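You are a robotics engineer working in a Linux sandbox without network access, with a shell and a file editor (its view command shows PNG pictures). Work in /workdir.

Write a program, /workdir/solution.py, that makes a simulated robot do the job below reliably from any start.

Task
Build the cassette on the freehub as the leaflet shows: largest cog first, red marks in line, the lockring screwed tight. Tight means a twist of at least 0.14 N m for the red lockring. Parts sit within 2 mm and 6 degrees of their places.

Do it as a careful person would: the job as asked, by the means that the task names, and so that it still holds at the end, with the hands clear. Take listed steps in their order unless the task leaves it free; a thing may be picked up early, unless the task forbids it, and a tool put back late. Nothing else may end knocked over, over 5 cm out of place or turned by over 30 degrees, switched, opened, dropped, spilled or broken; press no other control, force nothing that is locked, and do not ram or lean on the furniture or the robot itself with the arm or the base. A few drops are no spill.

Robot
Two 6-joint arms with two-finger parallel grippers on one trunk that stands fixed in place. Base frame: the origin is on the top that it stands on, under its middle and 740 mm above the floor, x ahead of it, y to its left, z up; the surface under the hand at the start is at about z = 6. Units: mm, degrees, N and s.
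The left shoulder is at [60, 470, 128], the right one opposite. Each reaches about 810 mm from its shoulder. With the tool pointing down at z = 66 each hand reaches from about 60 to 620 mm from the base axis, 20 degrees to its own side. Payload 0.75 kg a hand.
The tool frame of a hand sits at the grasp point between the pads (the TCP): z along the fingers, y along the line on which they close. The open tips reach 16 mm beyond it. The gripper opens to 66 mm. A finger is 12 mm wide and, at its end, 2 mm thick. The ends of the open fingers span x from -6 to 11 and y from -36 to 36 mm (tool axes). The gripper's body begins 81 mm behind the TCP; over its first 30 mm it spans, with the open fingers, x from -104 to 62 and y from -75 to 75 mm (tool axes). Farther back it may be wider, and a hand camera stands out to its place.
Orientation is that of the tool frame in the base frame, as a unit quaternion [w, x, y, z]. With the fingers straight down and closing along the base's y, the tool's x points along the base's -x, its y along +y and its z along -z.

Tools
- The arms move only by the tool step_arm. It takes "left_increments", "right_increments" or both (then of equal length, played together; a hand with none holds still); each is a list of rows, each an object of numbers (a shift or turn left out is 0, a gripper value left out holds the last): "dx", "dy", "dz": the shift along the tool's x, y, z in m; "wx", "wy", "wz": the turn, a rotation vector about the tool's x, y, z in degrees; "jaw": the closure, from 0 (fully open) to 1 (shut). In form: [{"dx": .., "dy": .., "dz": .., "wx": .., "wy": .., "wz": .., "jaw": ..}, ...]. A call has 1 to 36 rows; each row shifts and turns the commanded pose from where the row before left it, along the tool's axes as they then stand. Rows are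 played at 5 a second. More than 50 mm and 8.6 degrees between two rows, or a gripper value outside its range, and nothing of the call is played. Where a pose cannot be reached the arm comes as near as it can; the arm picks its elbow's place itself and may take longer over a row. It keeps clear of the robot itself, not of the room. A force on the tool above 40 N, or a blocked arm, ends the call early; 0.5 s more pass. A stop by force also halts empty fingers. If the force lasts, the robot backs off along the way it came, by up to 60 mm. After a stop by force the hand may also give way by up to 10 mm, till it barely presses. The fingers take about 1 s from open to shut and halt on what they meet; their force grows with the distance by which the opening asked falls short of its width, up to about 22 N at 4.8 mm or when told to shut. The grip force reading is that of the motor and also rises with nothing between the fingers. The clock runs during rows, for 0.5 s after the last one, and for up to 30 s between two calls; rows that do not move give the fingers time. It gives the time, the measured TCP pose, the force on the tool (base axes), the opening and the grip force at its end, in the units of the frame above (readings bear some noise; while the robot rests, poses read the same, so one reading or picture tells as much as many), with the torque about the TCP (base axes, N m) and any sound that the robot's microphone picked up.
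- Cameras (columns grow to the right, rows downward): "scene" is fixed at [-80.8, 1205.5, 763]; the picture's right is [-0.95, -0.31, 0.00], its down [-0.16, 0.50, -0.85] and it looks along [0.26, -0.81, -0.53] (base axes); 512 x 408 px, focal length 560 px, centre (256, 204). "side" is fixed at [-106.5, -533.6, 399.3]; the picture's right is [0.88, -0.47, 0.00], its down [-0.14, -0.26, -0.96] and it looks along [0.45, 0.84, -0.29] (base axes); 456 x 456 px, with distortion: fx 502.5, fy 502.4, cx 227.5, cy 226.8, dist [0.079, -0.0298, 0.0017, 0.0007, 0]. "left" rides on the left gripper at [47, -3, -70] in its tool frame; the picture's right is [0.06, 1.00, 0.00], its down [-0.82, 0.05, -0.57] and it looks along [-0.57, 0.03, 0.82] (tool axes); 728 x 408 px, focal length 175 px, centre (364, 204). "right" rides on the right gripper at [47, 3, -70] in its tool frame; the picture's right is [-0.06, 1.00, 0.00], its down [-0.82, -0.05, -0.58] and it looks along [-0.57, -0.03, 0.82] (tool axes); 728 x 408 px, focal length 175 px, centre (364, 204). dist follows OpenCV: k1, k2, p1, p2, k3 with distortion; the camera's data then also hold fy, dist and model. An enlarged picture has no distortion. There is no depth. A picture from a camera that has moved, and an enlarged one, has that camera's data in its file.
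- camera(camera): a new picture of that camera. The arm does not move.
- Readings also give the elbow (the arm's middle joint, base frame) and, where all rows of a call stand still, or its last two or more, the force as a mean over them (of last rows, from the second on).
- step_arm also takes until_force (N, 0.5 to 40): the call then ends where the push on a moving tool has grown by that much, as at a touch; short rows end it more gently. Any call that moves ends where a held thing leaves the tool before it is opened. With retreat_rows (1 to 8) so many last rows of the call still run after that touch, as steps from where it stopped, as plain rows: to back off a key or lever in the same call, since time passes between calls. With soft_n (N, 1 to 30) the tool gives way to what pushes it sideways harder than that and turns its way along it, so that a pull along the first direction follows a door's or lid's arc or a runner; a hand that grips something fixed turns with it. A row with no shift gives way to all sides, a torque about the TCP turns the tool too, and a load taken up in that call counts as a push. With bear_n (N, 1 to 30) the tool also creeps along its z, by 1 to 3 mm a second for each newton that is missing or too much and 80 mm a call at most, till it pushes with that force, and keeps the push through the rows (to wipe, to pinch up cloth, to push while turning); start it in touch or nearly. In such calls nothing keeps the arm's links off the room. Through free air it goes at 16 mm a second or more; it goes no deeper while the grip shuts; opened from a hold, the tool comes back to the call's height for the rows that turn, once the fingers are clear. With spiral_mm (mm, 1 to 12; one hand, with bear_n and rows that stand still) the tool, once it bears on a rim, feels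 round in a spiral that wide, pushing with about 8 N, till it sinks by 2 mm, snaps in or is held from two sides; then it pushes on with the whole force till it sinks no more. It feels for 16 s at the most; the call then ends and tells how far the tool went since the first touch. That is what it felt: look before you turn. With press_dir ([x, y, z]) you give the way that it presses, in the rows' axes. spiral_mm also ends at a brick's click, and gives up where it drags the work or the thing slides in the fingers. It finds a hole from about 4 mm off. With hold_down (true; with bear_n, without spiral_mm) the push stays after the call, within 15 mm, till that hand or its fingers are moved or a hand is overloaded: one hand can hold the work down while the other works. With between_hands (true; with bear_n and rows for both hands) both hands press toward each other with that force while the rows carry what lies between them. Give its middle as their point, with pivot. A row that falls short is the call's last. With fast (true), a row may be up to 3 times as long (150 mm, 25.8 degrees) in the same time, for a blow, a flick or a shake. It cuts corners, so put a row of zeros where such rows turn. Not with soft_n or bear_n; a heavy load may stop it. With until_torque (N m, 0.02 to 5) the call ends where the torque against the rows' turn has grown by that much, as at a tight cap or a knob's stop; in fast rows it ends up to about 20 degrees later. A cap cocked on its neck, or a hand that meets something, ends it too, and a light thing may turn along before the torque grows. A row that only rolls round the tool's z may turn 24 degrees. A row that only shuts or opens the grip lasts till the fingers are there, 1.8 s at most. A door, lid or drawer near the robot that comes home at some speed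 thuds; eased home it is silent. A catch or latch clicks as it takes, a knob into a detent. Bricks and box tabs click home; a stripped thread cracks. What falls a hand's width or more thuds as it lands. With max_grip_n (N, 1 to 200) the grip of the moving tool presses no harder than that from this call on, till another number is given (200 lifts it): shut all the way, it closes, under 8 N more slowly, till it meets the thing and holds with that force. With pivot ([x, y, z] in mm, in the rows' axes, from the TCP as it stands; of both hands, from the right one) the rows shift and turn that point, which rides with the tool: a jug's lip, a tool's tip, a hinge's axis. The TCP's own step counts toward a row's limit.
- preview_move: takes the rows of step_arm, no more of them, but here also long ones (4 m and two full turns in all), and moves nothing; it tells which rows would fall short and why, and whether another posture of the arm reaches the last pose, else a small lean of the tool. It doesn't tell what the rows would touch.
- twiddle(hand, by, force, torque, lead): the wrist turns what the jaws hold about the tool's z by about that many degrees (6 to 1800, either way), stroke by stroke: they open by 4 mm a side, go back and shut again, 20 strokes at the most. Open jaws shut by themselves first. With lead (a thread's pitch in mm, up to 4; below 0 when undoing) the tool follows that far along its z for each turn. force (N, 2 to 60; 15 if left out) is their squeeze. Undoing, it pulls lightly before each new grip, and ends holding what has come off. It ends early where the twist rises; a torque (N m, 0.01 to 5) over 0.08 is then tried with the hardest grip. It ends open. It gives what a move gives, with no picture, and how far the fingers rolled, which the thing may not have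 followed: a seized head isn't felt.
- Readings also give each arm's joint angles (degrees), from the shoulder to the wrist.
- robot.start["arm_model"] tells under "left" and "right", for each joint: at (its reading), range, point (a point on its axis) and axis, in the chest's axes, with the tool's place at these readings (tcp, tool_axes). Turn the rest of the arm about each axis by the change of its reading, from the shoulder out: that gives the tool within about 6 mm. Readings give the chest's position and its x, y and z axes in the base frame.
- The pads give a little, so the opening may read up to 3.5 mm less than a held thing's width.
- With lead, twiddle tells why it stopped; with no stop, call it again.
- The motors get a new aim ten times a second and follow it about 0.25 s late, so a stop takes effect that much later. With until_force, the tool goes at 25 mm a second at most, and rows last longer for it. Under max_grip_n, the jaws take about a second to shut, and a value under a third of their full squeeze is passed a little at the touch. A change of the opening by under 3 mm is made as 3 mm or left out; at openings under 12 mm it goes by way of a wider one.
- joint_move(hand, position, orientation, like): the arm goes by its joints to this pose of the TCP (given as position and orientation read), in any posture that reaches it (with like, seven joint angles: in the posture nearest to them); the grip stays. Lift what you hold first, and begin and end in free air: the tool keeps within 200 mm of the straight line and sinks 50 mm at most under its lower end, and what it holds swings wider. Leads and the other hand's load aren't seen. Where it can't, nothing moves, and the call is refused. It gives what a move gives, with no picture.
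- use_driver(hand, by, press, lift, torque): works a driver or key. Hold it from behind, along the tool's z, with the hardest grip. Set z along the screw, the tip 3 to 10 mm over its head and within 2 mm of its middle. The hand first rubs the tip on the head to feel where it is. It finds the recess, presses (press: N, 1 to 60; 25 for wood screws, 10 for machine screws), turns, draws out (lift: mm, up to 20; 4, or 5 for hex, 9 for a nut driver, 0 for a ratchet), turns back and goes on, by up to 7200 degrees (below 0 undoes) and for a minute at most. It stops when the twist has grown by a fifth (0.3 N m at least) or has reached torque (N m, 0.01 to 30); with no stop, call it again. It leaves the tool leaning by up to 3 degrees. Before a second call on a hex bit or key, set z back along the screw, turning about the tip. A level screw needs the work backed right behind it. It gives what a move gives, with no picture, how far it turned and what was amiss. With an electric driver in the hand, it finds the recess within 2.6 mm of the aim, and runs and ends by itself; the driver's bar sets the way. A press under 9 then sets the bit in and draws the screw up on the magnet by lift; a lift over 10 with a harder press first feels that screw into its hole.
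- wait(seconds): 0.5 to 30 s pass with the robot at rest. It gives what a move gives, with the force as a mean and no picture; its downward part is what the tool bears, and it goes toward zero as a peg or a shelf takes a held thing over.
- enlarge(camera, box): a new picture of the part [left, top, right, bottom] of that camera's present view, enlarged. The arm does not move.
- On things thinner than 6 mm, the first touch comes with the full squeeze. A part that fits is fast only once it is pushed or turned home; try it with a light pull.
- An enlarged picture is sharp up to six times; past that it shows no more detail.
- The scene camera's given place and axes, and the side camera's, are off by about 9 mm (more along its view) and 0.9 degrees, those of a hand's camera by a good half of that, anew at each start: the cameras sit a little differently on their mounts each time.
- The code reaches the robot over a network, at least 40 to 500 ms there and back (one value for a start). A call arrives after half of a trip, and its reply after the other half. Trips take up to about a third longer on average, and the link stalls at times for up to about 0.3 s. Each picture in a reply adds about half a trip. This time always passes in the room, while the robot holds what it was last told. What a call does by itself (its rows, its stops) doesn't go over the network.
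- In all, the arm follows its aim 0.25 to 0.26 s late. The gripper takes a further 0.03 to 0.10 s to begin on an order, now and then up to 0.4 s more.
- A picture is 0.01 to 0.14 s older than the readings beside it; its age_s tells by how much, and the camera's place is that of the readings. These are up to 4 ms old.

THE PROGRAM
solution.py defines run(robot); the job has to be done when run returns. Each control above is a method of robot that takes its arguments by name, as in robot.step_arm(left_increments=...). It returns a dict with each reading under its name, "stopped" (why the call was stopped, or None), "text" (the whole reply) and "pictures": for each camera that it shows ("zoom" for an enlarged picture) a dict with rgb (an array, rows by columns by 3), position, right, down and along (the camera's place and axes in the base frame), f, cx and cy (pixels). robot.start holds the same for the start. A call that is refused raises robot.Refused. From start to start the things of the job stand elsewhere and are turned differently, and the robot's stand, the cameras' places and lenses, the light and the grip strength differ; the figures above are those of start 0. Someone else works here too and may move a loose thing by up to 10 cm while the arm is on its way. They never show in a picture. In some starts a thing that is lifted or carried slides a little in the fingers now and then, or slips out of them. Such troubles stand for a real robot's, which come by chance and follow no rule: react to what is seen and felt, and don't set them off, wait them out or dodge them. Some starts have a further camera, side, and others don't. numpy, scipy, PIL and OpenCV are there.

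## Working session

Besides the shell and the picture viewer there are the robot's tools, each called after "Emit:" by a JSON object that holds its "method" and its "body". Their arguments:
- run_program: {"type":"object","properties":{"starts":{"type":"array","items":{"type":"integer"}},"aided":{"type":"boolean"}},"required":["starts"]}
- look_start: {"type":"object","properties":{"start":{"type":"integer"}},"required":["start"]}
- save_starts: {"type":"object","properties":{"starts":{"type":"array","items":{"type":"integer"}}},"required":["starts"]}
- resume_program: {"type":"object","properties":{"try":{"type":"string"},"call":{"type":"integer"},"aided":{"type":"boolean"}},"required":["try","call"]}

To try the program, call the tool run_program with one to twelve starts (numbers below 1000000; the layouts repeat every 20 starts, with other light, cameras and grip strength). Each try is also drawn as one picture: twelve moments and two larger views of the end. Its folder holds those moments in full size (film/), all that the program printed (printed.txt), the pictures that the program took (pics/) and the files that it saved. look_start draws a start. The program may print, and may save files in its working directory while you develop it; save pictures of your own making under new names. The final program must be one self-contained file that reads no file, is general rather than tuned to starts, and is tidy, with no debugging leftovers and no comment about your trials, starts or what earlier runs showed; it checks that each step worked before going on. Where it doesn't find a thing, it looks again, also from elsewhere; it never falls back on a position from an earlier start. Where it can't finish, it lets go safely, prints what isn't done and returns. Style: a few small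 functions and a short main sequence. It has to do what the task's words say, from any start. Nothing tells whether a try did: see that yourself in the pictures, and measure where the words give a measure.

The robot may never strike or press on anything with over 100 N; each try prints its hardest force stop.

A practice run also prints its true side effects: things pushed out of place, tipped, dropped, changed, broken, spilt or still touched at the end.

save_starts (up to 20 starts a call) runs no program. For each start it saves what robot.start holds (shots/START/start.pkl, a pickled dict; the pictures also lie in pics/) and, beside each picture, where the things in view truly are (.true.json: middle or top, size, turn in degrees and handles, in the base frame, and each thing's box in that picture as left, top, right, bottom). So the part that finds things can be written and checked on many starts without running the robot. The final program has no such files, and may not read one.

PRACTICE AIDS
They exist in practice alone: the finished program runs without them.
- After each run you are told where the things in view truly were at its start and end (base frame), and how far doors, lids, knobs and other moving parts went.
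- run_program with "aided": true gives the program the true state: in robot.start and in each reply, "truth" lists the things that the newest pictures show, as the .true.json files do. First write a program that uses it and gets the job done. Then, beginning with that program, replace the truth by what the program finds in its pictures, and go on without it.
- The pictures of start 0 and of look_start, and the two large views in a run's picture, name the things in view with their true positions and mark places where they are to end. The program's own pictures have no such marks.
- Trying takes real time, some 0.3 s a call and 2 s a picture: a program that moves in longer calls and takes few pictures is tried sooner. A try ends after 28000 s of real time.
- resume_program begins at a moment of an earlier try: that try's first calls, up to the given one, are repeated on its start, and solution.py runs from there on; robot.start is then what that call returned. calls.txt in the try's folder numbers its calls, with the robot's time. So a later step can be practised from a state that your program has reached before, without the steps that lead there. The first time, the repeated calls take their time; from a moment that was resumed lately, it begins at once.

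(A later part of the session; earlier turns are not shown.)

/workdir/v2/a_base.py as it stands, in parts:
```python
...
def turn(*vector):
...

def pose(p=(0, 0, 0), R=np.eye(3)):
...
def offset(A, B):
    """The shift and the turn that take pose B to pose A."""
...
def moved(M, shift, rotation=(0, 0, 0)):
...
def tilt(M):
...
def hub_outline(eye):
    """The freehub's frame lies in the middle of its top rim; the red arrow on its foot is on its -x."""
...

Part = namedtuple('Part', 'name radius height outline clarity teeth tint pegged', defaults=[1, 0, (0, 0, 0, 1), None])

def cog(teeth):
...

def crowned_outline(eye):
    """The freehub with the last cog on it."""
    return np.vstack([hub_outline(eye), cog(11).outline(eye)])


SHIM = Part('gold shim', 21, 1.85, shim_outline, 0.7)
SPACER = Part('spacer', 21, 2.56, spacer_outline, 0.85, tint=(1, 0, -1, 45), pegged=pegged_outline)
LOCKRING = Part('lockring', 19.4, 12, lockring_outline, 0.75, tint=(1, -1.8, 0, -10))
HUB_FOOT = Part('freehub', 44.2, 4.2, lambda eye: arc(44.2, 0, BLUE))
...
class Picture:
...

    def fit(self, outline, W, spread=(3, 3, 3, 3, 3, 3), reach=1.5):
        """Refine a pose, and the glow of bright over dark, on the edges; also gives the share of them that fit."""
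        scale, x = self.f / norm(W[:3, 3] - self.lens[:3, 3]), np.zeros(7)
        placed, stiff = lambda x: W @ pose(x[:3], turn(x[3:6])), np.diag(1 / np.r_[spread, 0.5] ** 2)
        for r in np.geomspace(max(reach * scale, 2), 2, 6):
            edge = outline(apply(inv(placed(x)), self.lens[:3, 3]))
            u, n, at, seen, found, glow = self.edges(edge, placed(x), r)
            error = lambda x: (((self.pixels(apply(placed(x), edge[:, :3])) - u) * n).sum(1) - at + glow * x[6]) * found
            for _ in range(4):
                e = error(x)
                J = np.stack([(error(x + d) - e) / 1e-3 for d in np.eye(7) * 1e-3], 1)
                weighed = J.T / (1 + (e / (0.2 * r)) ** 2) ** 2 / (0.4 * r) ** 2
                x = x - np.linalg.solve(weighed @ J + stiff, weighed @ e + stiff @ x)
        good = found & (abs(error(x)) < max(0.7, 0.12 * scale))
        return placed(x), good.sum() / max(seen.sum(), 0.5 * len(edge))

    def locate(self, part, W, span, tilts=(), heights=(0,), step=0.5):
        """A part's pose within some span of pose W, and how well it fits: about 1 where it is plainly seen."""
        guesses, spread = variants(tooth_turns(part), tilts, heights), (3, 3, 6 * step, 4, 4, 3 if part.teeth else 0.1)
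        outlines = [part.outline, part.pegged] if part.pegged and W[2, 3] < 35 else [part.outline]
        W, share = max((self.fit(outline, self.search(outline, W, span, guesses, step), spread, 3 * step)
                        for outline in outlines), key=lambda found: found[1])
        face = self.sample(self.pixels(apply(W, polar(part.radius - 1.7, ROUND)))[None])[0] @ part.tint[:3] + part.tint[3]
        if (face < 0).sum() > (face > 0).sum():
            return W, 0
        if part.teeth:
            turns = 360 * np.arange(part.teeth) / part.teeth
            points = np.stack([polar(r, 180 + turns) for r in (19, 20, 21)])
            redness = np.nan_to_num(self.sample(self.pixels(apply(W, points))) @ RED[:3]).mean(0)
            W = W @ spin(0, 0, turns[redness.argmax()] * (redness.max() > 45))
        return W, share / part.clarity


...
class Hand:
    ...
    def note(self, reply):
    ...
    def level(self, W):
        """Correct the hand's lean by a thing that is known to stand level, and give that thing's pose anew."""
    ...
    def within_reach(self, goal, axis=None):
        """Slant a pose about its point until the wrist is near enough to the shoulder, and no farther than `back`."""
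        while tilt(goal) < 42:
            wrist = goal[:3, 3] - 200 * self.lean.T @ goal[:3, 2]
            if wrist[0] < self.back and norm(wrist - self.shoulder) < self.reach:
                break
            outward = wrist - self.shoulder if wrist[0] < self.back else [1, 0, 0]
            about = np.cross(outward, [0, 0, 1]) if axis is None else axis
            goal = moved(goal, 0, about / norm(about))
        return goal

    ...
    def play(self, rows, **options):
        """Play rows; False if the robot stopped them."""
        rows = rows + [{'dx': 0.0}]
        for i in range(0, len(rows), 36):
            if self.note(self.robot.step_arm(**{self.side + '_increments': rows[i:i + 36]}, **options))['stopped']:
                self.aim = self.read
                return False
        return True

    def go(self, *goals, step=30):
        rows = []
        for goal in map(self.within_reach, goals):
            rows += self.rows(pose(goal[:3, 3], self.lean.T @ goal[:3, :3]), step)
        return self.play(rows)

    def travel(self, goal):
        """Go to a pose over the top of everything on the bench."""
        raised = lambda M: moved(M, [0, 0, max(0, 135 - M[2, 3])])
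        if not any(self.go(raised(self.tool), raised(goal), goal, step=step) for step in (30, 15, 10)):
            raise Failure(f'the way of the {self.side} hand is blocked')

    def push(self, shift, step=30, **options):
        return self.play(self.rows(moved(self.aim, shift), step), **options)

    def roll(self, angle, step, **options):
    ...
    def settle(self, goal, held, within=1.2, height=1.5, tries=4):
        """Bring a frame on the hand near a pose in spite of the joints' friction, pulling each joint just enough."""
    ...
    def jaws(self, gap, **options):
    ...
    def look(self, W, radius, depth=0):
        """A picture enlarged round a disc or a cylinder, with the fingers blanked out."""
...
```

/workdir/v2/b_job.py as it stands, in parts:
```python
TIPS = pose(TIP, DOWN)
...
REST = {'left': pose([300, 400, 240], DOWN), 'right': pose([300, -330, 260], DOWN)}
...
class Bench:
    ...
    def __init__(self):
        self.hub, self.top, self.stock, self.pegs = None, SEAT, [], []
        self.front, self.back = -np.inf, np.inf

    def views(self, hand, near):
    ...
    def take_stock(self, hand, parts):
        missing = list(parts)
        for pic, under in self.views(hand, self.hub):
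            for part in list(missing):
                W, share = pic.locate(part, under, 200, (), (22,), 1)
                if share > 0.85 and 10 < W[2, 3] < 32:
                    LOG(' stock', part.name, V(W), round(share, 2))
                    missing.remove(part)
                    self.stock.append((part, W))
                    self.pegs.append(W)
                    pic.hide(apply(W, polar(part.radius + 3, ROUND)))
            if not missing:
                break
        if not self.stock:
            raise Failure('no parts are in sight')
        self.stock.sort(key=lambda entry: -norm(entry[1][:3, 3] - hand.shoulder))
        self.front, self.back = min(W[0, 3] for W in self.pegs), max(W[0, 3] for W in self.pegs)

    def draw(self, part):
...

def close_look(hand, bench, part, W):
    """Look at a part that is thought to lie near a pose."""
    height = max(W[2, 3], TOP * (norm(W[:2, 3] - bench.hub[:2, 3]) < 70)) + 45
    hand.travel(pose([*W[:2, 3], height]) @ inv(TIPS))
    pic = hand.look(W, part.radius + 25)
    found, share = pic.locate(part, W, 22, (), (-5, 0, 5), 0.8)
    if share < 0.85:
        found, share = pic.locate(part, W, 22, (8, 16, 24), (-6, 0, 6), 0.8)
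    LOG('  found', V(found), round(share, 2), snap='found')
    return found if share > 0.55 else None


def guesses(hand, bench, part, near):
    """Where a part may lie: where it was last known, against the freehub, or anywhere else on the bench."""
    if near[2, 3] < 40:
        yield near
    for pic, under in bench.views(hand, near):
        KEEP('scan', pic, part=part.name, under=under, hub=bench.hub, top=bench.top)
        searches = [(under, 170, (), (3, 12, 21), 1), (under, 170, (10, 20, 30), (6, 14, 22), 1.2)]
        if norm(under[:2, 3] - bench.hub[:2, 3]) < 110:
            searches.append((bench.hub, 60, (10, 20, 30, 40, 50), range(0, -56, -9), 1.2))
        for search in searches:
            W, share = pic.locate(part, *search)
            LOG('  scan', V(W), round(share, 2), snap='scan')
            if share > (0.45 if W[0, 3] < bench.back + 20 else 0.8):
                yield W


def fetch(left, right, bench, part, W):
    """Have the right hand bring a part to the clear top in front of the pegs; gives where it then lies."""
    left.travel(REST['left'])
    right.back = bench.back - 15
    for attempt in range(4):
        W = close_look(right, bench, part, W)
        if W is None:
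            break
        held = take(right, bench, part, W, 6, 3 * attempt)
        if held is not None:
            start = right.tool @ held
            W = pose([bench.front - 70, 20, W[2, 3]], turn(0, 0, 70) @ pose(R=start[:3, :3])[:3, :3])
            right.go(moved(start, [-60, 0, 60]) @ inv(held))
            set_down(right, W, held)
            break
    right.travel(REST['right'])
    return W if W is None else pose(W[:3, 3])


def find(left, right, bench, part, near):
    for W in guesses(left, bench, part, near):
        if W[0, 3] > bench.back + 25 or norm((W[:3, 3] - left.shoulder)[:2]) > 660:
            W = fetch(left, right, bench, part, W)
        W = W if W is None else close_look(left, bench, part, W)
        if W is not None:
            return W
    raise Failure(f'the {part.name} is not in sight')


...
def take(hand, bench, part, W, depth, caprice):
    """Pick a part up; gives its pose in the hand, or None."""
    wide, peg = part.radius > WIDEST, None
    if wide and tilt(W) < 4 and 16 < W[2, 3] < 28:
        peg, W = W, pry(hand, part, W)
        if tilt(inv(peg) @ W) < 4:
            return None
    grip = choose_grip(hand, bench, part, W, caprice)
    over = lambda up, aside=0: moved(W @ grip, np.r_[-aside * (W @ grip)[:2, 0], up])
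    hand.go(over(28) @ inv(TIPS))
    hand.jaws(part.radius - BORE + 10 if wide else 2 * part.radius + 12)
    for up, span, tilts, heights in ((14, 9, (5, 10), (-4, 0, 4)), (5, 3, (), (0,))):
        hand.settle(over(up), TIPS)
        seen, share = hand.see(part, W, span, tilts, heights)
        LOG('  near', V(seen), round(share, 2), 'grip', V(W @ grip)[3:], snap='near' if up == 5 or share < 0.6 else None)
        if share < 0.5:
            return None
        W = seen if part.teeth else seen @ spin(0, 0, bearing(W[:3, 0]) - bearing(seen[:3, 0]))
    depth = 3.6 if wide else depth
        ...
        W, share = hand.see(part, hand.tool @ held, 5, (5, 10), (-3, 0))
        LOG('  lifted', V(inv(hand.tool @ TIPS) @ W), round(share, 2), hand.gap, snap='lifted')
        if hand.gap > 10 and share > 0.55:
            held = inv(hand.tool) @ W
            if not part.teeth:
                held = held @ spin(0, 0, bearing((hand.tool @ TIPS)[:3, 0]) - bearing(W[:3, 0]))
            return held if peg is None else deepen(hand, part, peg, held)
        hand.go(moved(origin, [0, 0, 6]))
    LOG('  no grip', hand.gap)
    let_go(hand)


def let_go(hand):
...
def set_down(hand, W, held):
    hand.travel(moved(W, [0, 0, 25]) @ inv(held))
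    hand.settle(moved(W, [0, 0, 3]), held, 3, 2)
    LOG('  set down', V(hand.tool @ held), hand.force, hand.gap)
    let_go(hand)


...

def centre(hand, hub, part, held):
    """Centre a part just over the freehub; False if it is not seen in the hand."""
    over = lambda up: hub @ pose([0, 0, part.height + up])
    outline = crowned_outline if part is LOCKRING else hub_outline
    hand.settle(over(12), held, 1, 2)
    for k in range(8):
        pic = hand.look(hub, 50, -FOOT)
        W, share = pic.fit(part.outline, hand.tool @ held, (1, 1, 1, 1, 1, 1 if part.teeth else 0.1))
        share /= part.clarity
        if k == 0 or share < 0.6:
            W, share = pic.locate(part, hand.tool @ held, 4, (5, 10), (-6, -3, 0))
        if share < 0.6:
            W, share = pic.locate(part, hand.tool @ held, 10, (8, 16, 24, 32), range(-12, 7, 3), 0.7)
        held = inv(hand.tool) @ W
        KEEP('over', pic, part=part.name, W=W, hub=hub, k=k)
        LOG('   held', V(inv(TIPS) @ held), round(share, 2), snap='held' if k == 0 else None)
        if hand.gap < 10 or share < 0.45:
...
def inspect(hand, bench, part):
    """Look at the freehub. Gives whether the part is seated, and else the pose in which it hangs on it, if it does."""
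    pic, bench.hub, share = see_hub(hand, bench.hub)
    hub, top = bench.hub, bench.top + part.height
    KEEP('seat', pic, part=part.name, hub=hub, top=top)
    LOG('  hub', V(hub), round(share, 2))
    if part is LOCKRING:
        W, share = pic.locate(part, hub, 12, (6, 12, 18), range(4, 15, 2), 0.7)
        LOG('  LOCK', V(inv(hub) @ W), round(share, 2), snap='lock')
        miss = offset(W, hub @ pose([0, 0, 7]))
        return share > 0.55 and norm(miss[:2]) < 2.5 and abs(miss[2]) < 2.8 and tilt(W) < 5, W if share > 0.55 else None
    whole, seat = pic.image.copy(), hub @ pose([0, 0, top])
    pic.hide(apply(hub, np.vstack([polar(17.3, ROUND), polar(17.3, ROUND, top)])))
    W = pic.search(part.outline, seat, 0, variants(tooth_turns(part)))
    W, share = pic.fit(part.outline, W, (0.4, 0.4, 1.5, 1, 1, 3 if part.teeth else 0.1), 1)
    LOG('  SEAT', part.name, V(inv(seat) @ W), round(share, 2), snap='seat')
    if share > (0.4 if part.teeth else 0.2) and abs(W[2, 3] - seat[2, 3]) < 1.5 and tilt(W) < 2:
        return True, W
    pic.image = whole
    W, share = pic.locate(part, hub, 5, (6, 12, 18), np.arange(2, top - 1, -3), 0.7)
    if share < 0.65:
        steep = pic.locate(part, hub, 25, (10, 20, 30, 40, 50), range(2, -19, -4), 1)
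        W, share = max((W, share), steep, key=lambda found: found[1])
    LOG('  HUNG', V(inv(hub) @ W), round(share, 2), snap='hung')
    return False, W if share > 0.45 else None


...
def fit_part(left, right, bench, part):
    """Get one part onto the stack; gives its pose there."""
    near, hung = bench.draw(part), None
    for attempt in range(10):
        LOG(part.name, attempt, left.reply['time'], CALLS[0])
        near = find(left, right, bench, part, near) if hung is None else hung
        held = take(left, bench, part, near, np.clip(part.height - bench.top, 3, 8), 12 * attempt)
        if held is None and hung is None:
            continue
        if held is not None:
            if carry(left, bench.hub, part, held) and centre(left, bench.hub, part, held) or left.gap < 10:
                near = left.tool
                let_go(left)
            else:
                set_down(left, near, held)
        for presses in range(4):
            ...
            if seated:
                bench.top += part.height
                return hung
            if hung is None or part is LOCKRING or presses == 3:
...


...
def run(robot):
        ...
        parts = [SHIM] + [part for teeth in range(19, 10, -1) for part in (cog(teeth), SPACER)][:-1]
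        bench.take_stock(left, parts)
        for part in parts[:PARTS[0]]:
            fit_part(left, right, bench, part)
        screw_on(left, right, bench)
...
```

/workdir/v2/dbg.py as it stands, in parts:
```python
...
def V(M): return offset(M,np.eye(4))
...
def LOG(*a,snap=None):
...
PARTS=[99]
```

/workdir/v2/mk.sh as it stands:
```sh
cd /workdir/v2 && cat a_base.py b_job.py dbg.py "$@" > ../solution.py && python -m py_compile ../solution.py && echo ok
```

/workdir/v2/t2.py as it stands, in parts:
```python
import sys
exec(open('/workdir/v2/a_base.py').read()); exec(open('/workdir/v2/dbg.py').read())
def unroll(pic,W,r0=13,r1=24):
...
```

View /workdir/view/out.png

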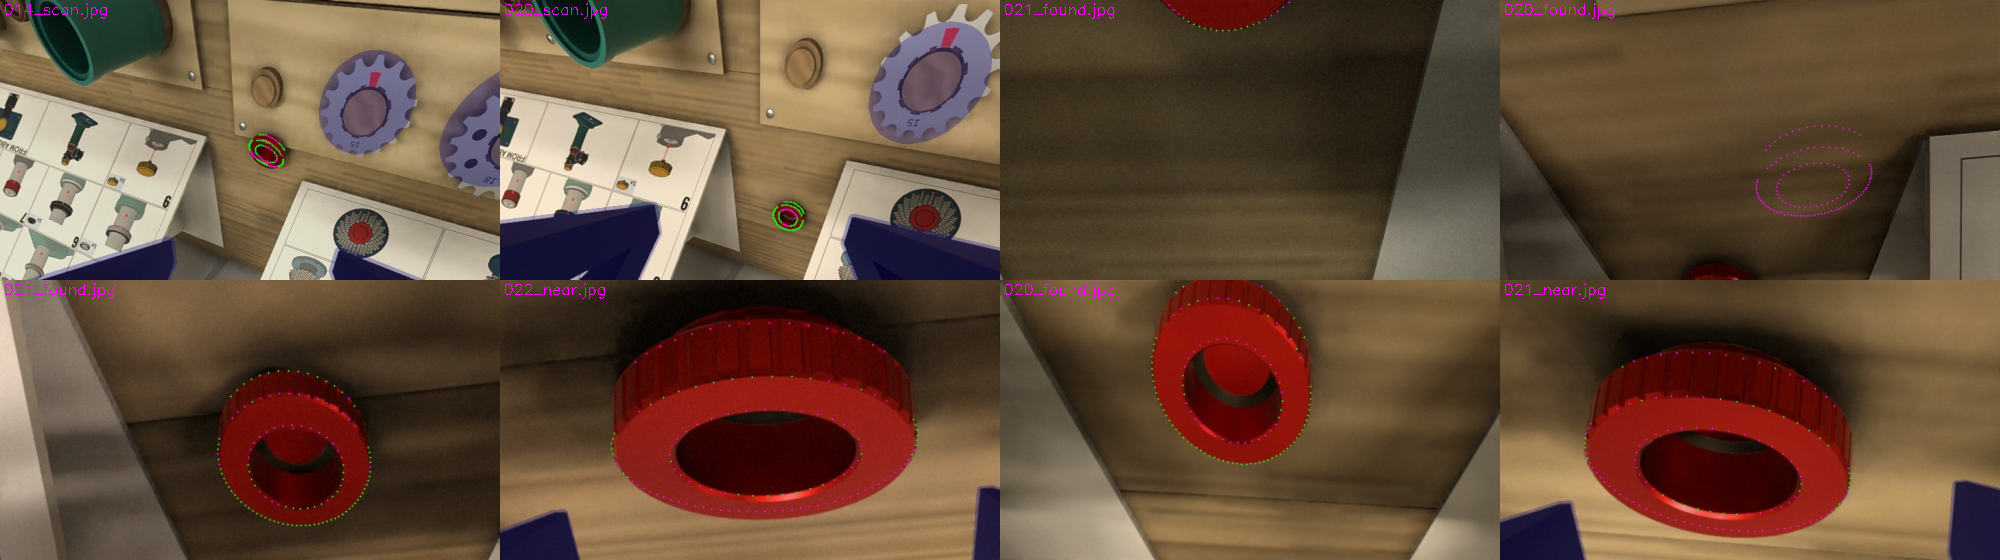

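```bash
cd /workdir; python - <<'EOF'
def edit(path, pairs):
    s=open(path).read()
    for a,b in pairs:
        assert s.count(a)==1,(s.count(a),a)
        s=s.replace(a,b)
    open(path,'w').write(s)
edit('v2/a_base.py',[
("""clarity teeth tint pegged', defaults=[1, 0, (0, 0, 0, 1), None])""","""clarity teeth tint pegged rough',
                  defaults=[1, 0, (0, 0, 0, 1), None, 0.12])"""),
("""lockring_outline, 0.75, tint=(1, -1.8, 0, -10))""","""lockring_outline, 0.85, tint=(1, -1.8, 0, -10), rough=0.3)"""),
("""def crowned_outline(eye):
    \"\"\"The freehub with the last cog on it.\"\"\"
    return np.vstack([hub_outline(eye), cog(11).outline(eye)])


""",""),
("""spread=(3, 3, 3, 3, 3, 3), reach=1.5):""","""spread=(3, 3, 3, 3, 3, 3), reach=1.5, rough=0.12):"""),
("""np.geomspace(max(reach * scale, 2), 2, 6)""","""np.geomspace(max(reach * scale, 2), max(1.8 * rough * scale, 2), 6)"""),
("""max(0.7, 0.12 * scale))""","""max(0.7, rough * scale))"""),
("""spread, 3 * step)
""","""spread, 3 * step, part.rough)
"""),
("""        while tilt(goal) < 42:""","""        while tilt(goal) < 39:"""),
("""                self.aim = self.read
                return False
        return True
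""","""                self.aim = self.read
                return False
        lag = offset(self.aim, self.read)
        if norm(lag[:3]) > 16 or norm(lag[3:]) > 6:
            LOG('   LAG', self.side, lag, V(self.read), self.force)
            self.rest()
            return False
        return True

    def rest(self):
        \"\"\"Take the present pose as the aim; the robot drops an aim that it can't reach.\"\"\"
        x, y, z, w = Rotation.from_matrix(self.read[:3, :3]).as_quat().tolist()
        self.aim = self.read
        try:
            self.note(self.robot.joint_move(hand=self.side, position=self.read[:3, 3].tolist(),
                                            orientation=[w, x, y, z], like=self.joints))
        except self.robot.Refused as e:
            LOG('   REFUSED', e)
"""),
])
edit('v2/b_job.py',[
("""        self.front, self.back = -np.inf, np.inf
""","""        self.back, self.depot = np.inf, None
"""),
("""        self.front, self.back = min(W[0, 3] for W in self.pegs), max(W[0, 3] for W in self.pegs)
""","""        self.back = max(W[0, 3] for W in self.pegs)
"""),
("""def close_look(hand, bench, part, W):""","""def close_look(hand, bench, part, W, span=22):"""),
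("""    pic = hand.look(W, part.radius + 25)
    found, share = pic.locate(part, W, 22, (), (-5, 0, 5), 0.8)
    if share < 0.85:
        found, share = pic.locate(part, W, 22, (8, 16, 24), (-6, 0, 6), 0.8)
""","""    pic = hand.look(W, part.radius + span + 3)
    found, share = pic.locate(part, W, span, (), (-5, 0, 5), 0.8)
    if share < 0.85:
        found, share = pic.locate(part, W, span, (8, 16, 24, 32), (-6, 0, 6), 0.8)
"""),
("""            if share > (0.45 if W[0, 3] < bench.back + 20 else 0.8):""","""            if share > (0.45 if W[0, 3] < bench.back + 20 else 0.65):"""),
("""def fetch(left, right, bench, part, W):
    \"\"\"Have the right hand bring a part to the clear top in front of the pegs; gives where it then lies.\"\"\"
    left.travel(REST['left'])
    right.back = bench.back - 15
    for attempt in range(4):
        W = close_look(right, bench, part, W)
        if W is None:
            break
        held = take(right, bench, part, W, 6, 3 * attempt)
        if held is not None:
            start = right.tool @ held
            W = pose([bench.front - 70, 20, W[2, 3]], turn(0, 0, 70) @ pose(R=start[:3, :3])[:3, :3])
            right.go(moved(start, [-60, 0, 60]) @ inv(held))
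            set_down(right, W, held)
            break
    right.travel(REST['right'])
    return W if W is None else pose(W[:3, 3])
""","""def find_depot(left, right, bench):
    \"\"\"Show the right hand the shim's peg, on which it can later hand things over.\"\"\"
    left.travel(REST['left'])
    W = next((W for part, W in bench.stock if part is SHIM), bench.pegs[0])
    seen = close_look(right, bench, SHIM, W, 35)
    bench.depot = W if seen is None else right.level(seen)
    right.back = bench.back - 15
    right.travel(REST['right'])


def fetch(left, right, bench, part, W):
    \"\"\"Have the right hand bring a part to the depot; gives where it then lies, or None.\"\"\"
    left.travel(REST['left'])
    held, place = None, pose(bench.depot[:3, 3] + [0, 0, part.height + 1], turn(0, 0, 60))
    for attempt in range(4):
        W = close_look(right, bench, part, W, 55)
        held = None if W is None else take(right, bench, part, W, 7, 3 * attempt)
        if W is None or held is not None:
            break
    if held is not None:
        right.go(moved(right.tool, [-50, 0, 50]))
        set_down(right, place, held)
    right.travel(REST['right'])
    return None if held is None else place
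"""),
("""        W = W if W is None else close_look(left, bench, part, W)
        if W is not None:
""","""        W = W if W is None else close_look(left, bench, part, W, 30)
        if W is not None:
"""),
("""    hand.go(over(28) @ inv(TIPS))
    hand.jaws(part""","""    hand.go(over(28) @ inv(TIPS))
    hand.jaws(part"""),
("""    hand.settle(moved(W, [0, 0, 3]), held, 3, 2)""","""    hand.settle(moved(W, [0, 0, 2]), held, 2, 2)"""),
("""def centre(hand, hub, part, held):
    \"\"\"Centre a part just over the freehub; False if it is not seen in the hand.\"\"\"
    over = lambda up: hub @ pose([0, 0, part.height + up])
    outline = crowned_outline if part is LOCKRING else hub_outline
""","""def centre(hand, bench, part, held):
    \"\"\"Centre a part just over the freehub; False if it is not seen in the hand.\"\"\"
    hub, crown = bench.hub, cog(11).outline(None) + np.eye(10)[2] * bench.top
    over = lambda up: hub @ pose([0, 0, part.height + up])
    outline = (lambda eye: np.vstack([hub_outline(eye), crown])) if part is LOCKRING else hub_outline
"""),
("""1 if part.teeth else 0.1))
        share /=""","""1 if part.teeth else 0.1), 1.5, part.rough)
        share /="""),
("""centre(left, bench.hub, part, held)""","""centre(left, bench, part, held)"""),
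("""        miss = offset(W, hub @ pose([0, 0, 7]))
        return share > 0.55 and norm(miss[:2]) < 2.5 and abs(miss[2]) < 2.8 and""","""        miss = offset(W, hub)
        return share > 0.55 and norm(miss[:2]) < 2.5 and miss[2] < 8.5 and"""),
("""                bench.top += part.height
                return hung""","""                bench.top = (hung - bench.hub)[2, 3] if part.teeth else bench.top + part.height - 0.1
                return hung"""),
("""        near = find(left, right, bench, part, near) if hung is None else hung
""","""        near = find(left, right, bench, part, near) if hung is None else hung
"""),
("""    LOG('  no grip', hand.gap)
    let_go(hand)
""","""    LOG('  no grip', hand.gap)
    let_go(hand)
    hand.rest()
"""),
("""        bench.take_stock(left, parts)
""","""        bench.take_stock(left, parts)
        find_depot(left, right, bench)
"""),
])
EOF
cat > v2/x5.py <<'EOF'
_fp=fit_part
def fit_part(l,r,b,p):
    if p is not LOCKRING: return _fp(l,r,b,p)
    b.top=-2; return _fp(l,r,b,p)
PARTS[0]=1
EOF
sh v2/mk.sh
```

```text
ok
```

Emit:
{"method": "run_program", "body": {"starts": [0,1,3,11,13,19]}}

```text
start 0: the program ran to its end; ended at 339 s after 207 calls; force stops 0; side effects: none; picture: runs/037_start0/film.png
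truly, at the start (base frame, mm): gold base shim middle [295.0, 30.0, 21.0], turned -90.0 degrees; nineteen-tooth cog middle [245.0, 355.0, 21.0], turned -98.0 degrees; black cog spacer middle [225.0, 100.0, 21.0], turned -90.0 degrees; eighteen-tooth cog middle [455.0, 145.0, 21.0], turned -91.0 degrees; black cog spacer middle [225.0, 30.0, 21.0], turned -90.0 degrees; seventeen-tooth cog middle [350.0, 465.0, 21.0], turned -84.0 degrees; black cog spacer middle [225.0, -40.0, 21.0], turned -90.0 degrees; sixteen-tooth cog middle [455.0, 355.0, 21.0], turned -94.0 degrees; black cog spacer middle [295.0, 100.0, 21.0], turned -90.0 degrees; fifteen-tooth cog middle [455.0, 45.0, 21.0], turned -87.0 degrees; black cog spacer middle [295.0, -40.0, 21.0], turned -90.0 degrees; fourteen-tooth cog middle [455.0, 465.0, 21.0], turned -97.0 degrees; black cog spacer middle [365.0, 100.0, 21.0], turned -90.0 degrees; thirteen-tooth cog middle [245.0, 465.0, 21.0], turned -90.0 degrees; black cog spacer middle [365.0, 30.0, 21.0], turned -90.0 degrees; twelve-tooth cog middle [350.0, 355.0, 21.0], turned -83.0 degrees
truly, at the end (base frame, mm): gold base shim middle [310.0, 215.0, 35.0], turned -94.0 degrees; nineteen-tooth cog middle [310.0, 215.0, 37.0], turned -89.0 degrees; black cog spacer middle [225.0, 100.0, 21.0], turned -90.0 degrees; eighteen-tooth cog middle [455.0, 145.0, 21.0], turned -91.0 degrees; black cog spacer middle [225.0, 30.0, 21.0], turned -90.0 degrees; seventeen-tooth cog middle [350.0, 465.0, 21.0], turned -84.0 degrees; black cog spacer middle [225.0, -40.0, 21.0], turned -90.0 degrees; sixteen-tooth cog middle [455.0, 355.0, 21.0], turned -94.0 degrees; black cog spacer middle [295.0, 100.0, 21.0], turned -90.0 degrees; fifteen-tooth cog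 middle [455.0, 45.0, 21.0], turned -87.0 degrees; black cog spacer middle [295.0, -40.0, 21.0], turned -90.0 degrees; fourteen-tooth cog middle [455.0, 465.0, 21.0], turned -97.0 degrees; black cog spacer middle [365.0, 100.0, 21.0], turned -90.0 degrees; thirteen-tooth cog middle [245.0, 465.0, 21.0], turned -90.0 degrees; black cog spacer middle [365.0, 30.0, 21.0], turned -90.0 degrees; twelve-tooth cog middle [350.0, 355.0, 21.0], turned -83.0 degrees

start 1: the program ran to its end; ended at 623 s after 357 calls; force stops 0; side effects: none; picture: runs/037_start1/film.png
truly, at the start (base frame, mm): gold base shim middle [295.0, -20.0, 21.0], turned -90.0 degrees; nineteen-tooth cog middle [245.0, 305.0, 21.0], turned -98.0 degrees; black cog spacer middle [225.0, 50.0, 21.0], turned -90.0 degrees; eighteen-tooth cog middle [455.0, 95.0, 21.0], turned -91.0 degrees; black cog spacer middle [225.0, -20.0, 21.0], turned -90.0 degrees; seventeen-tooth cog middle [350.0, 415.0, 21.0], turned -84.0 degrees; black cog spacer middle [225.0, -90.0, 21.0], turned -90.0 degrees; sixteen-tooth cog middle [455.0, 305.0, 21.0], turned -94.0 degrees; black cog spacer middle [295.0, 50.0, 21.0], turned -90.0 degrees; fifteen-tooth cog middle [455.0, -5.0, 21.0], turned -87.0 degrees; black cog spacer middle [295.0, -90.0, 21.0], turned -90.0 degrees; fourteen-tooth cog middle [455.0, 415.0, 21.0], turned -97.0 degrees; black cog spacer middle [365.0, 50.0, 21.0], turned -90.0 degrees; thirteen-tooth cog middle [245.0, 415.0, 21.0], turned -90.0 degrees; black cog spacer middle [365.0, -20.0, 21.0], turned -90.0 degrees; twelve-tooth cog middle [350.0, 305.0, 21.0], turned -83.0 degrees
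truly, at the end (base frame, mm): gold base shim middle [310.0, 165.0, 35.0], turned -96.0 degrees; nineteen-tooth cog middle [310.0, 165.0, 37.0], turned -90.0 degrees; black cog spacer middle [225.0, 50.0, 21.0], turned -90.0 degrees; eighteen-tooth cog middle [455.0, 95.0, 21.0], turned -91.0 degrees; black cog spacer middle [225.0, -20.0, 21.0], turned -90.0 degrees; seventeen-tooth cog middle [350.0, 415.0, 21.0], turned -84.0 degrees; black cog spacer middle [225.0, -90.0, 21.0], turned -90.0 degrees; sixteen-tooth cog middle [455.0, 305.0, 21.0], turned -94.0 degrees; black cog spacer middle [295.0, 50.0, 21.0], turned -90.0 degrees; fifteen-tooth cog middle [455.0, -5.0, 21.0], turned -87.0 degrees; black cog spacer middle [302.0, -83.0, 19.0], turned -92.0 degrees; fourteen-tooth cog middle [455.0, 415.0, 21.0], turned -97.0 degrees; black cog spacer middle [365.0, 50.0, 21.0], turned -90.0 degrees; thirteen-tooth cog middle [245.0, 415.0, 21.0], turned -90.0 degrees; black cog spacer middle [365.0, -18.0, 22.0], turned -84.0 degrees; twelve-tooth cog middle [350.0, 305.0, 21.0], turned -83.0 degrees

start 3: the program ran to its end; ended at 284 s after 158 calls; force stops 0; side effects: none; picture: runs/037_start3/film.png
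truly, at the start (base frame, mm): gold base shim middle [295.0, -20.0, 21.0], turned -90.0 degrees; nineteen-tooth cog middle [245.0, 305.0, 21.0], turned -98.0 degrees; black cog spacer middle [225.0, 50.0, 21.0], turned -90.0 degrees; eighteen-tooth cog middle [455.0, 95.0, 21.0], turned -91.0 degrees; black cog spacer middle [225.0, -20.0, 21.0], turned -90.0 degrees; seventeen-tooth cog middle [350.0, 415.0, 21.0], turned -84.0 degrees; black cog spacer middle [225.0, -90.0, 21.0], turned -90.0 degrees; sixteen-tooth cog middle [455.0, 305.0, 21.0], turned -94.0 degrees; black cog spacer middle [295.0, 50.0, 21.0], turned -90.0 degrees; fifteen-tooth cog middle [455.0, -5.0, 21.0], turned -87.0 degrees; black cog spacer middle [295.0, -90.0, 21.0], turned -90.0 degrees; fourteen-tooth cog middle [455.0, 415.0, 21.0], turned -97.0 degrees; black cog spacer middle [365.0, 50.0, 21.0], turned -90.0 degrees; thirteen-tooth cog middle [245.0, 415.0, 21.0], turned -90.0 degrees; black cog spacer middle [365.0, -20.0, 21.0], turned -90.0 degrees; twelve-tooth cog middle [350.0, 305.0, 21.0], turned -83.0 degrees
truly, at the end (base frame, mm): gold base shim middle [283.0, -16.0, 18.0], turned -100.0 degrees; nineteen-tooth cog middle [245.0, 305.0, 21.0], turned -98.0 degrees; black cog spacer middle [225.0, 50.0, 21.0], turned -90.0 degrees; eighteen-tooth cog middle [455.0, 95.0, 21.0], turned -91.0 degrees; black cog spacer middle [225.0, -20.0, 21.0], turned -90.0 degrees; seventeen-tooth cog middle [350.0, 415.0, 21.0], turned -84.0 degrees; black cog spacer middle [225.0, -90.0, 21.0], turned -90.0 degrees; sixteen-tooth cog middle [455.0, 305.0, 21.0], turned -94.0 degrees; black cog spacer middle [295.0, 50.0, 21.0], turned -90.0 degrees; fifteen-tooth cog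 middle [455.0, -5.0, 21.0], turned -87.0 degrees; black cog spacer middle [295.0, -90.0, 21.0], turned -90.0 degrees; fourteen-tooth cog middle [455.0, 415.0, 21.0], turned -97.0 degrees; black cog spacer middle [365.0, 50.0, 21.0], turned -90.0 degrees; thirteen-tooth cog middle [245.0, 415.0, 21.0], turned -90.0 degrees; black cog spacer middle [365.0, -20.0, 21.0], turned -90.0 degrees; twelve-tooth cog middle [350.0, 305.0, 21.0], turned -83.0 degrees

start 11: the program ran to its end; ended at 1594 s after 651 calls; force stops 0; side effects: none; picture: runs/037_start11/film.png
truly, at the start (base frame, mm): gold base shim middle [295.0, 30.0, 21.0], turned -90.0 degrees; nineteen-tooth cog middle [245.0, 355.0, 21.0], turned -98.0 degrees; black cog spacer middle [225.0, 100.0, 21.0], turned -90.0 degrees; eighteen-tooth cog middle [455.0, 145.0, 21.0], turned -91.0 degrees; black cog spacer middle [225.0, 30.0, 21.0], turned -90.0 degrees; seventeen-tooth cog middle [350.0, 465.0, 21.0], turned -84.0 degrees; black cog spacer middle [225.0, -40.0, 21.0], turned -90.0 degrees; sixteen-tooth cog middle [455.0, 355.0, 21.0], turned -94.0 degrees; black cog spacer middle [295.0, 100.0, 21.0], turned -90.0 degrees; fifteen-tooth cog middle [455.0, 45.0, 21.0], turned -87.0 degrees; black cog spacer middle [295.0, -40.0, 21.0], turned -90.0 degrees; fourteen-tooth cog middle [455.0, 465.0, 21.0], turned -97.0 degrees; black cog spacer middle [365.0, 100.0, 21.0], turned -90.0 degrees; thirteen-tooth cog middle [245.0, 465.0, 21.0], turned -90.0 degrees; black cog spacer middle [365.0, 30.0, 21.0], turned -90.0 degrees; twelve-tooth cog middle [350.0, 355.0, 21.0], turned -83.0 degrees
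truly, at the end (base frame, mm): gold base shim middle [310.0, 215.0, 35.0], turned -90.0 degrees; nineteen-tooth cog middle [309.0, 202.0, 63.0], turned 56.0 degrees; black cog spacer middle [225.0, 100.0, 21.0], turned -90.0 degrees; eighteen-tooth cog middle [455.0, 145.0, 21.0], turned -91.0 degrees; black cog spacer middle [225.0, 30.0, 21.0], turned -90.0 degrees; seventeen-tooth cog middle [350.0, 465.0, 21.0], turned -84.0 degrees; black cog spacer middle [225.0, -40.0, 21.0], turned -90.0 degrees; sixteen-tooth cog middle [455.0, 355.0, 21.0], turned -94.0 degrees; black cog spacer middle [295.0, 100.0, 21.0], turned -90.0 degrees; fifteen-tooth cog middle [455.0, 45.0, 21.0], turned -87.0 degrees; black cog spacer middle [295.0, -40.0, 21.0], turned -90.0 degrees; fourteen-tooth cog middle [455.0, 465.0, 21.0], turned -97.0 degrees; black cog spacer middle [365.0, 100.0, 21.0], turned -90.0 degrees; thirteen-tooth cog middle [245.0, 465.0, 21.0], turned -90.0 degrees; black cog spacer middle [365.0, 30.0, 21.0], turned -90.0 degrees; twelve-tooth cog middle [350.0, 355.0, 21.0], turned -83.0 degrees

start 13: the program ran to its end; ended at 481 s after 320 calls; force stops 0; side effects: none; picture: runs/037_start13/film.png
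truly, at the start (base frame, mm): gold base shim middle [245.0, 30.0, 21.0], turned -90.0 degrees; nineteen-tooth cog middle [195.0, 355.0, 21.0], turned -98.0 degrees; black cog spacer middle [175.0, 100.0, 21.0], turned -90.0 degrees; eighteen-tooth cog middle [405.0, 146.0, 21.0], turned -83.0 degrees; black cog spacer middle [175.0, 30.0, 21.0], turned -90.0 degrees; seventeen-tooth cog middle [300.0, 465.0, 21.0], turned -84.0 degrees; black cog spacer middle [175.0, -40.0, 21.0], turned -90.0 degrees; sixteen-tooth cog middle [405.0, 355.0, 21.0], turned -94.0 degrees; black cog spacer middle [245.0, 100.0, 21.0], turned -90.0 degrees; fifteen-tooth cog middle [405.0, 45.0, 21.0], turned -87.0 degrees; black cog spacer middle [245.0, -40.0, 21.0], turned -90.0 degrees; fourteen-tooth cog middle [405.0, 465.0, 21.0], turned -97.0 degrees; black cog spacer middle [315.0, 100.0, 21.0], turned -90.0 degrees; thirteen-tooth cog middle [195.0, 465.0, 21.0], turned -90.0 degrees; black cog spacer middle [315.0, 30.0, 21.0], turned -90.0 degrees; twelve-tooth cog middle [300.0, 355.0, 21.0], turned -83.0 degrees
truly, at the end (base frame, mm): gold base shim middle [236.0, 58.0, 16.0], turned -140.0 degrees; nineteen-tooth cog middle [195.0, 355.0, 21.0], turned -98.0 degrees; black cog spacer middle [175.0, 100.0, 21.0], turned -90.0 degrees; eighteen-tooth cog middle [405.0, 146.0, 21.0], turned -83.0 degrees; black cog spacer middle [175.0, 30.0, 21.0], turned -90.0 degrees; seventeen-tooth cog middle [300.0, 465.0, 21.0], turned -84.0 degrees; black cog spacer middle [175.0, -40.0, 21.0], turned -90.0 degrees; sixteen-tooth cog middle [405.0, 355.0, 21.0], turned -94.0 degrees; black cog spacer middle [244.0, 101.0, 21.0], turned -90.0 degrees; fifteen-tooth cog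 middle [405.0, 45.0, 21.0], turned -87.0 degrees; black cog spacer middle [245.0, -40.0, 21.0], turned -90.0 degrees; fourteen-tooth cog middle [405.0, 465.0, 21.0], turned -97.0 degrees; black cog spacer middle [315.0, 100.0, 21.0], turned -90.0 degrees; thirteen-tooth cog middle [195.0, 465.0, 21.0], turned -90.0 degrees; black cog spacer middle [315.0, 30.0, 21.0], turned -90.0 degrees; twelve-tooth cog middle [300.0, 355.0, 21.0], turned -83.0 degrees

start 19: the program ran to its end; ended at 527 s after 379 calls; force stops 0; side effects: none; picture: runs/037_start19/film.png
truly, at the start (base frame, mm): gold base shim middle [295.0, 30.0, 21.0], turned -90.0 degrees; nineteen-tooth cog middle [245.0, 355.0, 21.0], turned -98.0 degrees; black cog spacer middle [225.0, 100.0, 21.0], turned -90.0 degrees; eighteen-tooth cog middle [455.0, 145.0, 21.0], turned -91.0 degrees; black cog spacer middle [225.0, 30.0, 21.0], turned -90.0 degrees; seventeen-tooth cog middle [350.0, 465.0, 21.0], turned -84.0 degrees; black cog spacer middle [225.0, -40.0, 21.0], turned -90.0 degrees; sixteen-tooth cog middle [455.0, 355.0, 21.0], turned -94.0 degrees; black cog spacer middle [295.0, 100.0, 21.0], turned -90.0 degrees; fifteen-tooth cog middle [455.0, 45.0, 21.0], turned -87.0 degrees; black cog spacer middle [295.0, -40.0, 21.0], turned -90.0 degrees; fourteen-tooth cog middle [455.0, 465.0, 21.0], turned -97.0 degrees; black cog spacer middle [365.0, 100.0, 21.0], turned -90.0 degrees; thirteen-tooth cog middle [245.0, 465.0, 21.0], turned -90.0 degrees; black cog spacer middle [365.0, 30.0, 21.0], turned -90.0 degrees; twelve-tooth cog middle [350.0, 355.0, 21.0], turned -83.0 degrees
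truly, at the end (base frame, mm): gold base shim middle [310.0, 215.0, 35.0], turned -114.0 degrees; nineteen-tooth cog middle [310.0, 215.0, 37.0], turned -90.0 degrees; black cog spacer middle [225.0, 100.0, 21.0], turned -90.0 degrees; eighteen-tooth cog middle [455.0, 145.0, 21.0], turned -91.0 degrees; black cog spacer middle [225.0, 30.0, 21.0], turned -90.0 degrees; seventeen-tooth cog middle [350.0, 465.0, 21.0], turned -84.0 degrees; black cog spacer middle [225.0, -40.0, 21.0], turned -90.0 degrees; sixteen-tooth cog middle [455.0, 355.0, 21.0], turned -94.0 degrees; black cog spacer middle [295.0, 100.0, 21.0], turned -90.0 degrees; fifteen-tooth cog middle [455.0, 45.0, 21.0], turned -87.0 degrees; black cog spacer middle [279.0, -92.0, 7.0], turned -28.0 degrees; fourteen-tooth cog middle [455.0, 465.0, 21.0], turned -97.0 degrees; black cog spacer middle [365.0, 100.0, 21.0], turned -90.0 degrees; thirteen-tooth cog middle [245.0, 465.0, 21.0], turned -90.0 degrees; black cog spacer middle [365.0, 37.0, 21.0], turned -86.0 degrees; twelve-tooth cog middle [350.0, 355.0, 21.0], turned -83.0 degrees
```

```bash
cd /workdir; cat v2/sm.py; python v2/sm.py 037 q
```

```text
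import sys,re,glob
def nums(l): return [float(x) for x in re.findall(r'-?\d+\.\d*',l[l.index('['):l.index(']')])]
for d in sorted(glob.glob(f'/workdir/runs/{sys.argv[1]}_start*'),key=lambda d:int(d.split('start')[1])):
    print('==',d[14:]); out=[]; t=''
    for l in open(d+'/log.txt'):
        n=re.search(r'#(\d+)',l); n='#'+n.group(1) if n else ''
        m=re.match(r'(\d+-tooth cog|spacer|gold shim|lockring) (\d+) ([\d.]+) (\d+)',l); s=l.strip()
        if m:
            if m.group(2)=='0': out.append(['\n'+m.group(1)[:2],'c'+m.group(4)])
            else: out[-1].append('|')
        elif not out:
            if s.startswith(('STOP','FAIL')): print(s[:100])
        elif s.startswith('lifted'): v=nums(l); out[-1].append(f'z{v[2]:.1f}'+(f'/t{(v[3]**2+v[4]**2)**.5:.0f}' if abs(v[3])+abs(v[4])>3 else ''))
        elif s.startswith('no grip'): out[-1].append('NOGRIP')
        elif s.startswith('STOP'): out[-1].append('DROP' if 'left the tool' in s else 'STOP:'+s[30:80])
        elif s.startswith('RELEASE'): v=nums(l); out[-1].append(f'm{(v[0]**2+v[1]**2)**.5:.2f}k{s.split()[-1]}')
        elif s.startswith('SEAT'): out[-1].append('s'+l[l.index(']')+1:].split()[0]+n)
        elif s.startswith('HUNG'): v=nums(l); out[-1].append(f'H({v[0]:.0f},{v[1]:.0f},{v[2]:.0f},t{(v[3]**2+v[4]**2)**.5:.0f})'+l[l.index(']')+1:].split()[0])
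        elif s.startswith('press 7'): out[-1].append('PRESS')
        elif s.startswith('scan'): out[-1].append('scan'+l[l.index(']')+1:].split()[0]+n)
        elif s.startswith(('found','near')) and float(l[l.index(']')+1:].split()[0])<.65: out[-1].append(s[:4]+l[l.index(']')+1:].split()[0]+n)
        elif s.startswith(('FAILED','DONE','!')): out.append(['\n'+s])
    quiet=len(sys.argv)>2
    for o in out:
        line=' '.join(o)
        if quiet and len(o)==5 and o[4][0]=='s': print(o[0][1:]+'✓',end=' ')
        else: print(line if not quiet else line+'\n',end='')
    print()
== 037_start0
go✓ 19✓ 
sp c141 NOGRIP | foun0.55#17

FAILED the way of the left hand is blocked

== 037_start1

go c18 z10.5 m0.41k1 s0.0#8 H(1,0,-6,t18)1.38 PRESS s0.52#10

19 c63 DROP NOGRIP | z-1.6/t14 m0.11k4 s0.98#18

sp c195 NOGRIP | near0.15#22 | near0.11#24 | near0.1#26 | near0.11#28 | near0.14#30 | near0.21#32 | near0.22#34 | near0.13#36 | near0.15#38

FAILED the spacer does not go on

== 037_start3

go c18 NOGRIP | NOGRIP | near0.17#8 | near0.2#10 | near0.28#12 | near0.2#14 | near0.22#16 | near0.18#18 | near0.38#20 | near0.32#22

FAILED the gold shim does not go on

== 037_start11
go✓ 
19 c52 DROP NOGRIP | z-3.1/t21 DROP s0.08#14 H(25,8,3,t51)0.28 | scan0.92#16 z1.5 m0.23k1 s0.05#22 H(-0,-0,2,t1)0.89 PRESS s0.06#24 H(-0,-0,2,t0)0.87 PRESS s0.07#26 H(-0,0,2,t1)0.84 PRESS s0.09#28 H(-0,-0,2,t0)0.83 | z3.6 m0.14k2 s0.09#34 H(2,1,2,t8)0.87 PRESS s0.08#36 H(2,0,2,t7)0.86 PRESS s0.09#38 H(1,1,2,t3)0.87 PRESS s0.07#40 H(-0,0,2,t0)0.87 | z4.0 m0.09k2 s0.06#46 H(1,0,2,t6)0.86 PRESS s0.08#48 H(-0,-0,2,t1)0.84 PRESS s0.11#50 H(-0,0,2,t0)0.86 PRESS s0.07#52 H(-0,-0,2,t0)0.85 | z5.2 m0.15k5 s0.1#58 H(23,6,2,t50)0.27 | scan0.1#60 scan0.14#61 scan0.21#62 scan0.23#63 scan0.2#64 scan0.2#65 scan0.25#66 scan0.16#67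 scan0.17#68 scan0.12#69 scan0.2#70 scan0.12#71 scan0.14#72 scan0.1#73 scan0.16#74 scan0.13#75 scan0.13#76 scan0.13#77 scan0.16#78 scan0.12#79

FAILED the 19-tooth cog is not in sight

== 037_start13

go c15 NOGRIP | NOGRIP | NOGRIP | NOGRIP | NOGRIP | NOGRIP | NOGRIP | NOGRIP | NOGRIP | NOGRIP

FAILED the gold shim does not go on

== 037_start19
go✓ 
19 c51 z-0.9/t9 m0.11k2 s0.07#14 H(-0,-0,-5,t9)0.87 PRESS s0.99#16

sp c152 NOGRIP | NOGRIP | NOGRIP | NOGRIP | NOGRIP | near0.18#28 | near0.34#30 | near0.3#32 | near0.24#34 | near0.29#36

FAILED the spacer does not go on
```

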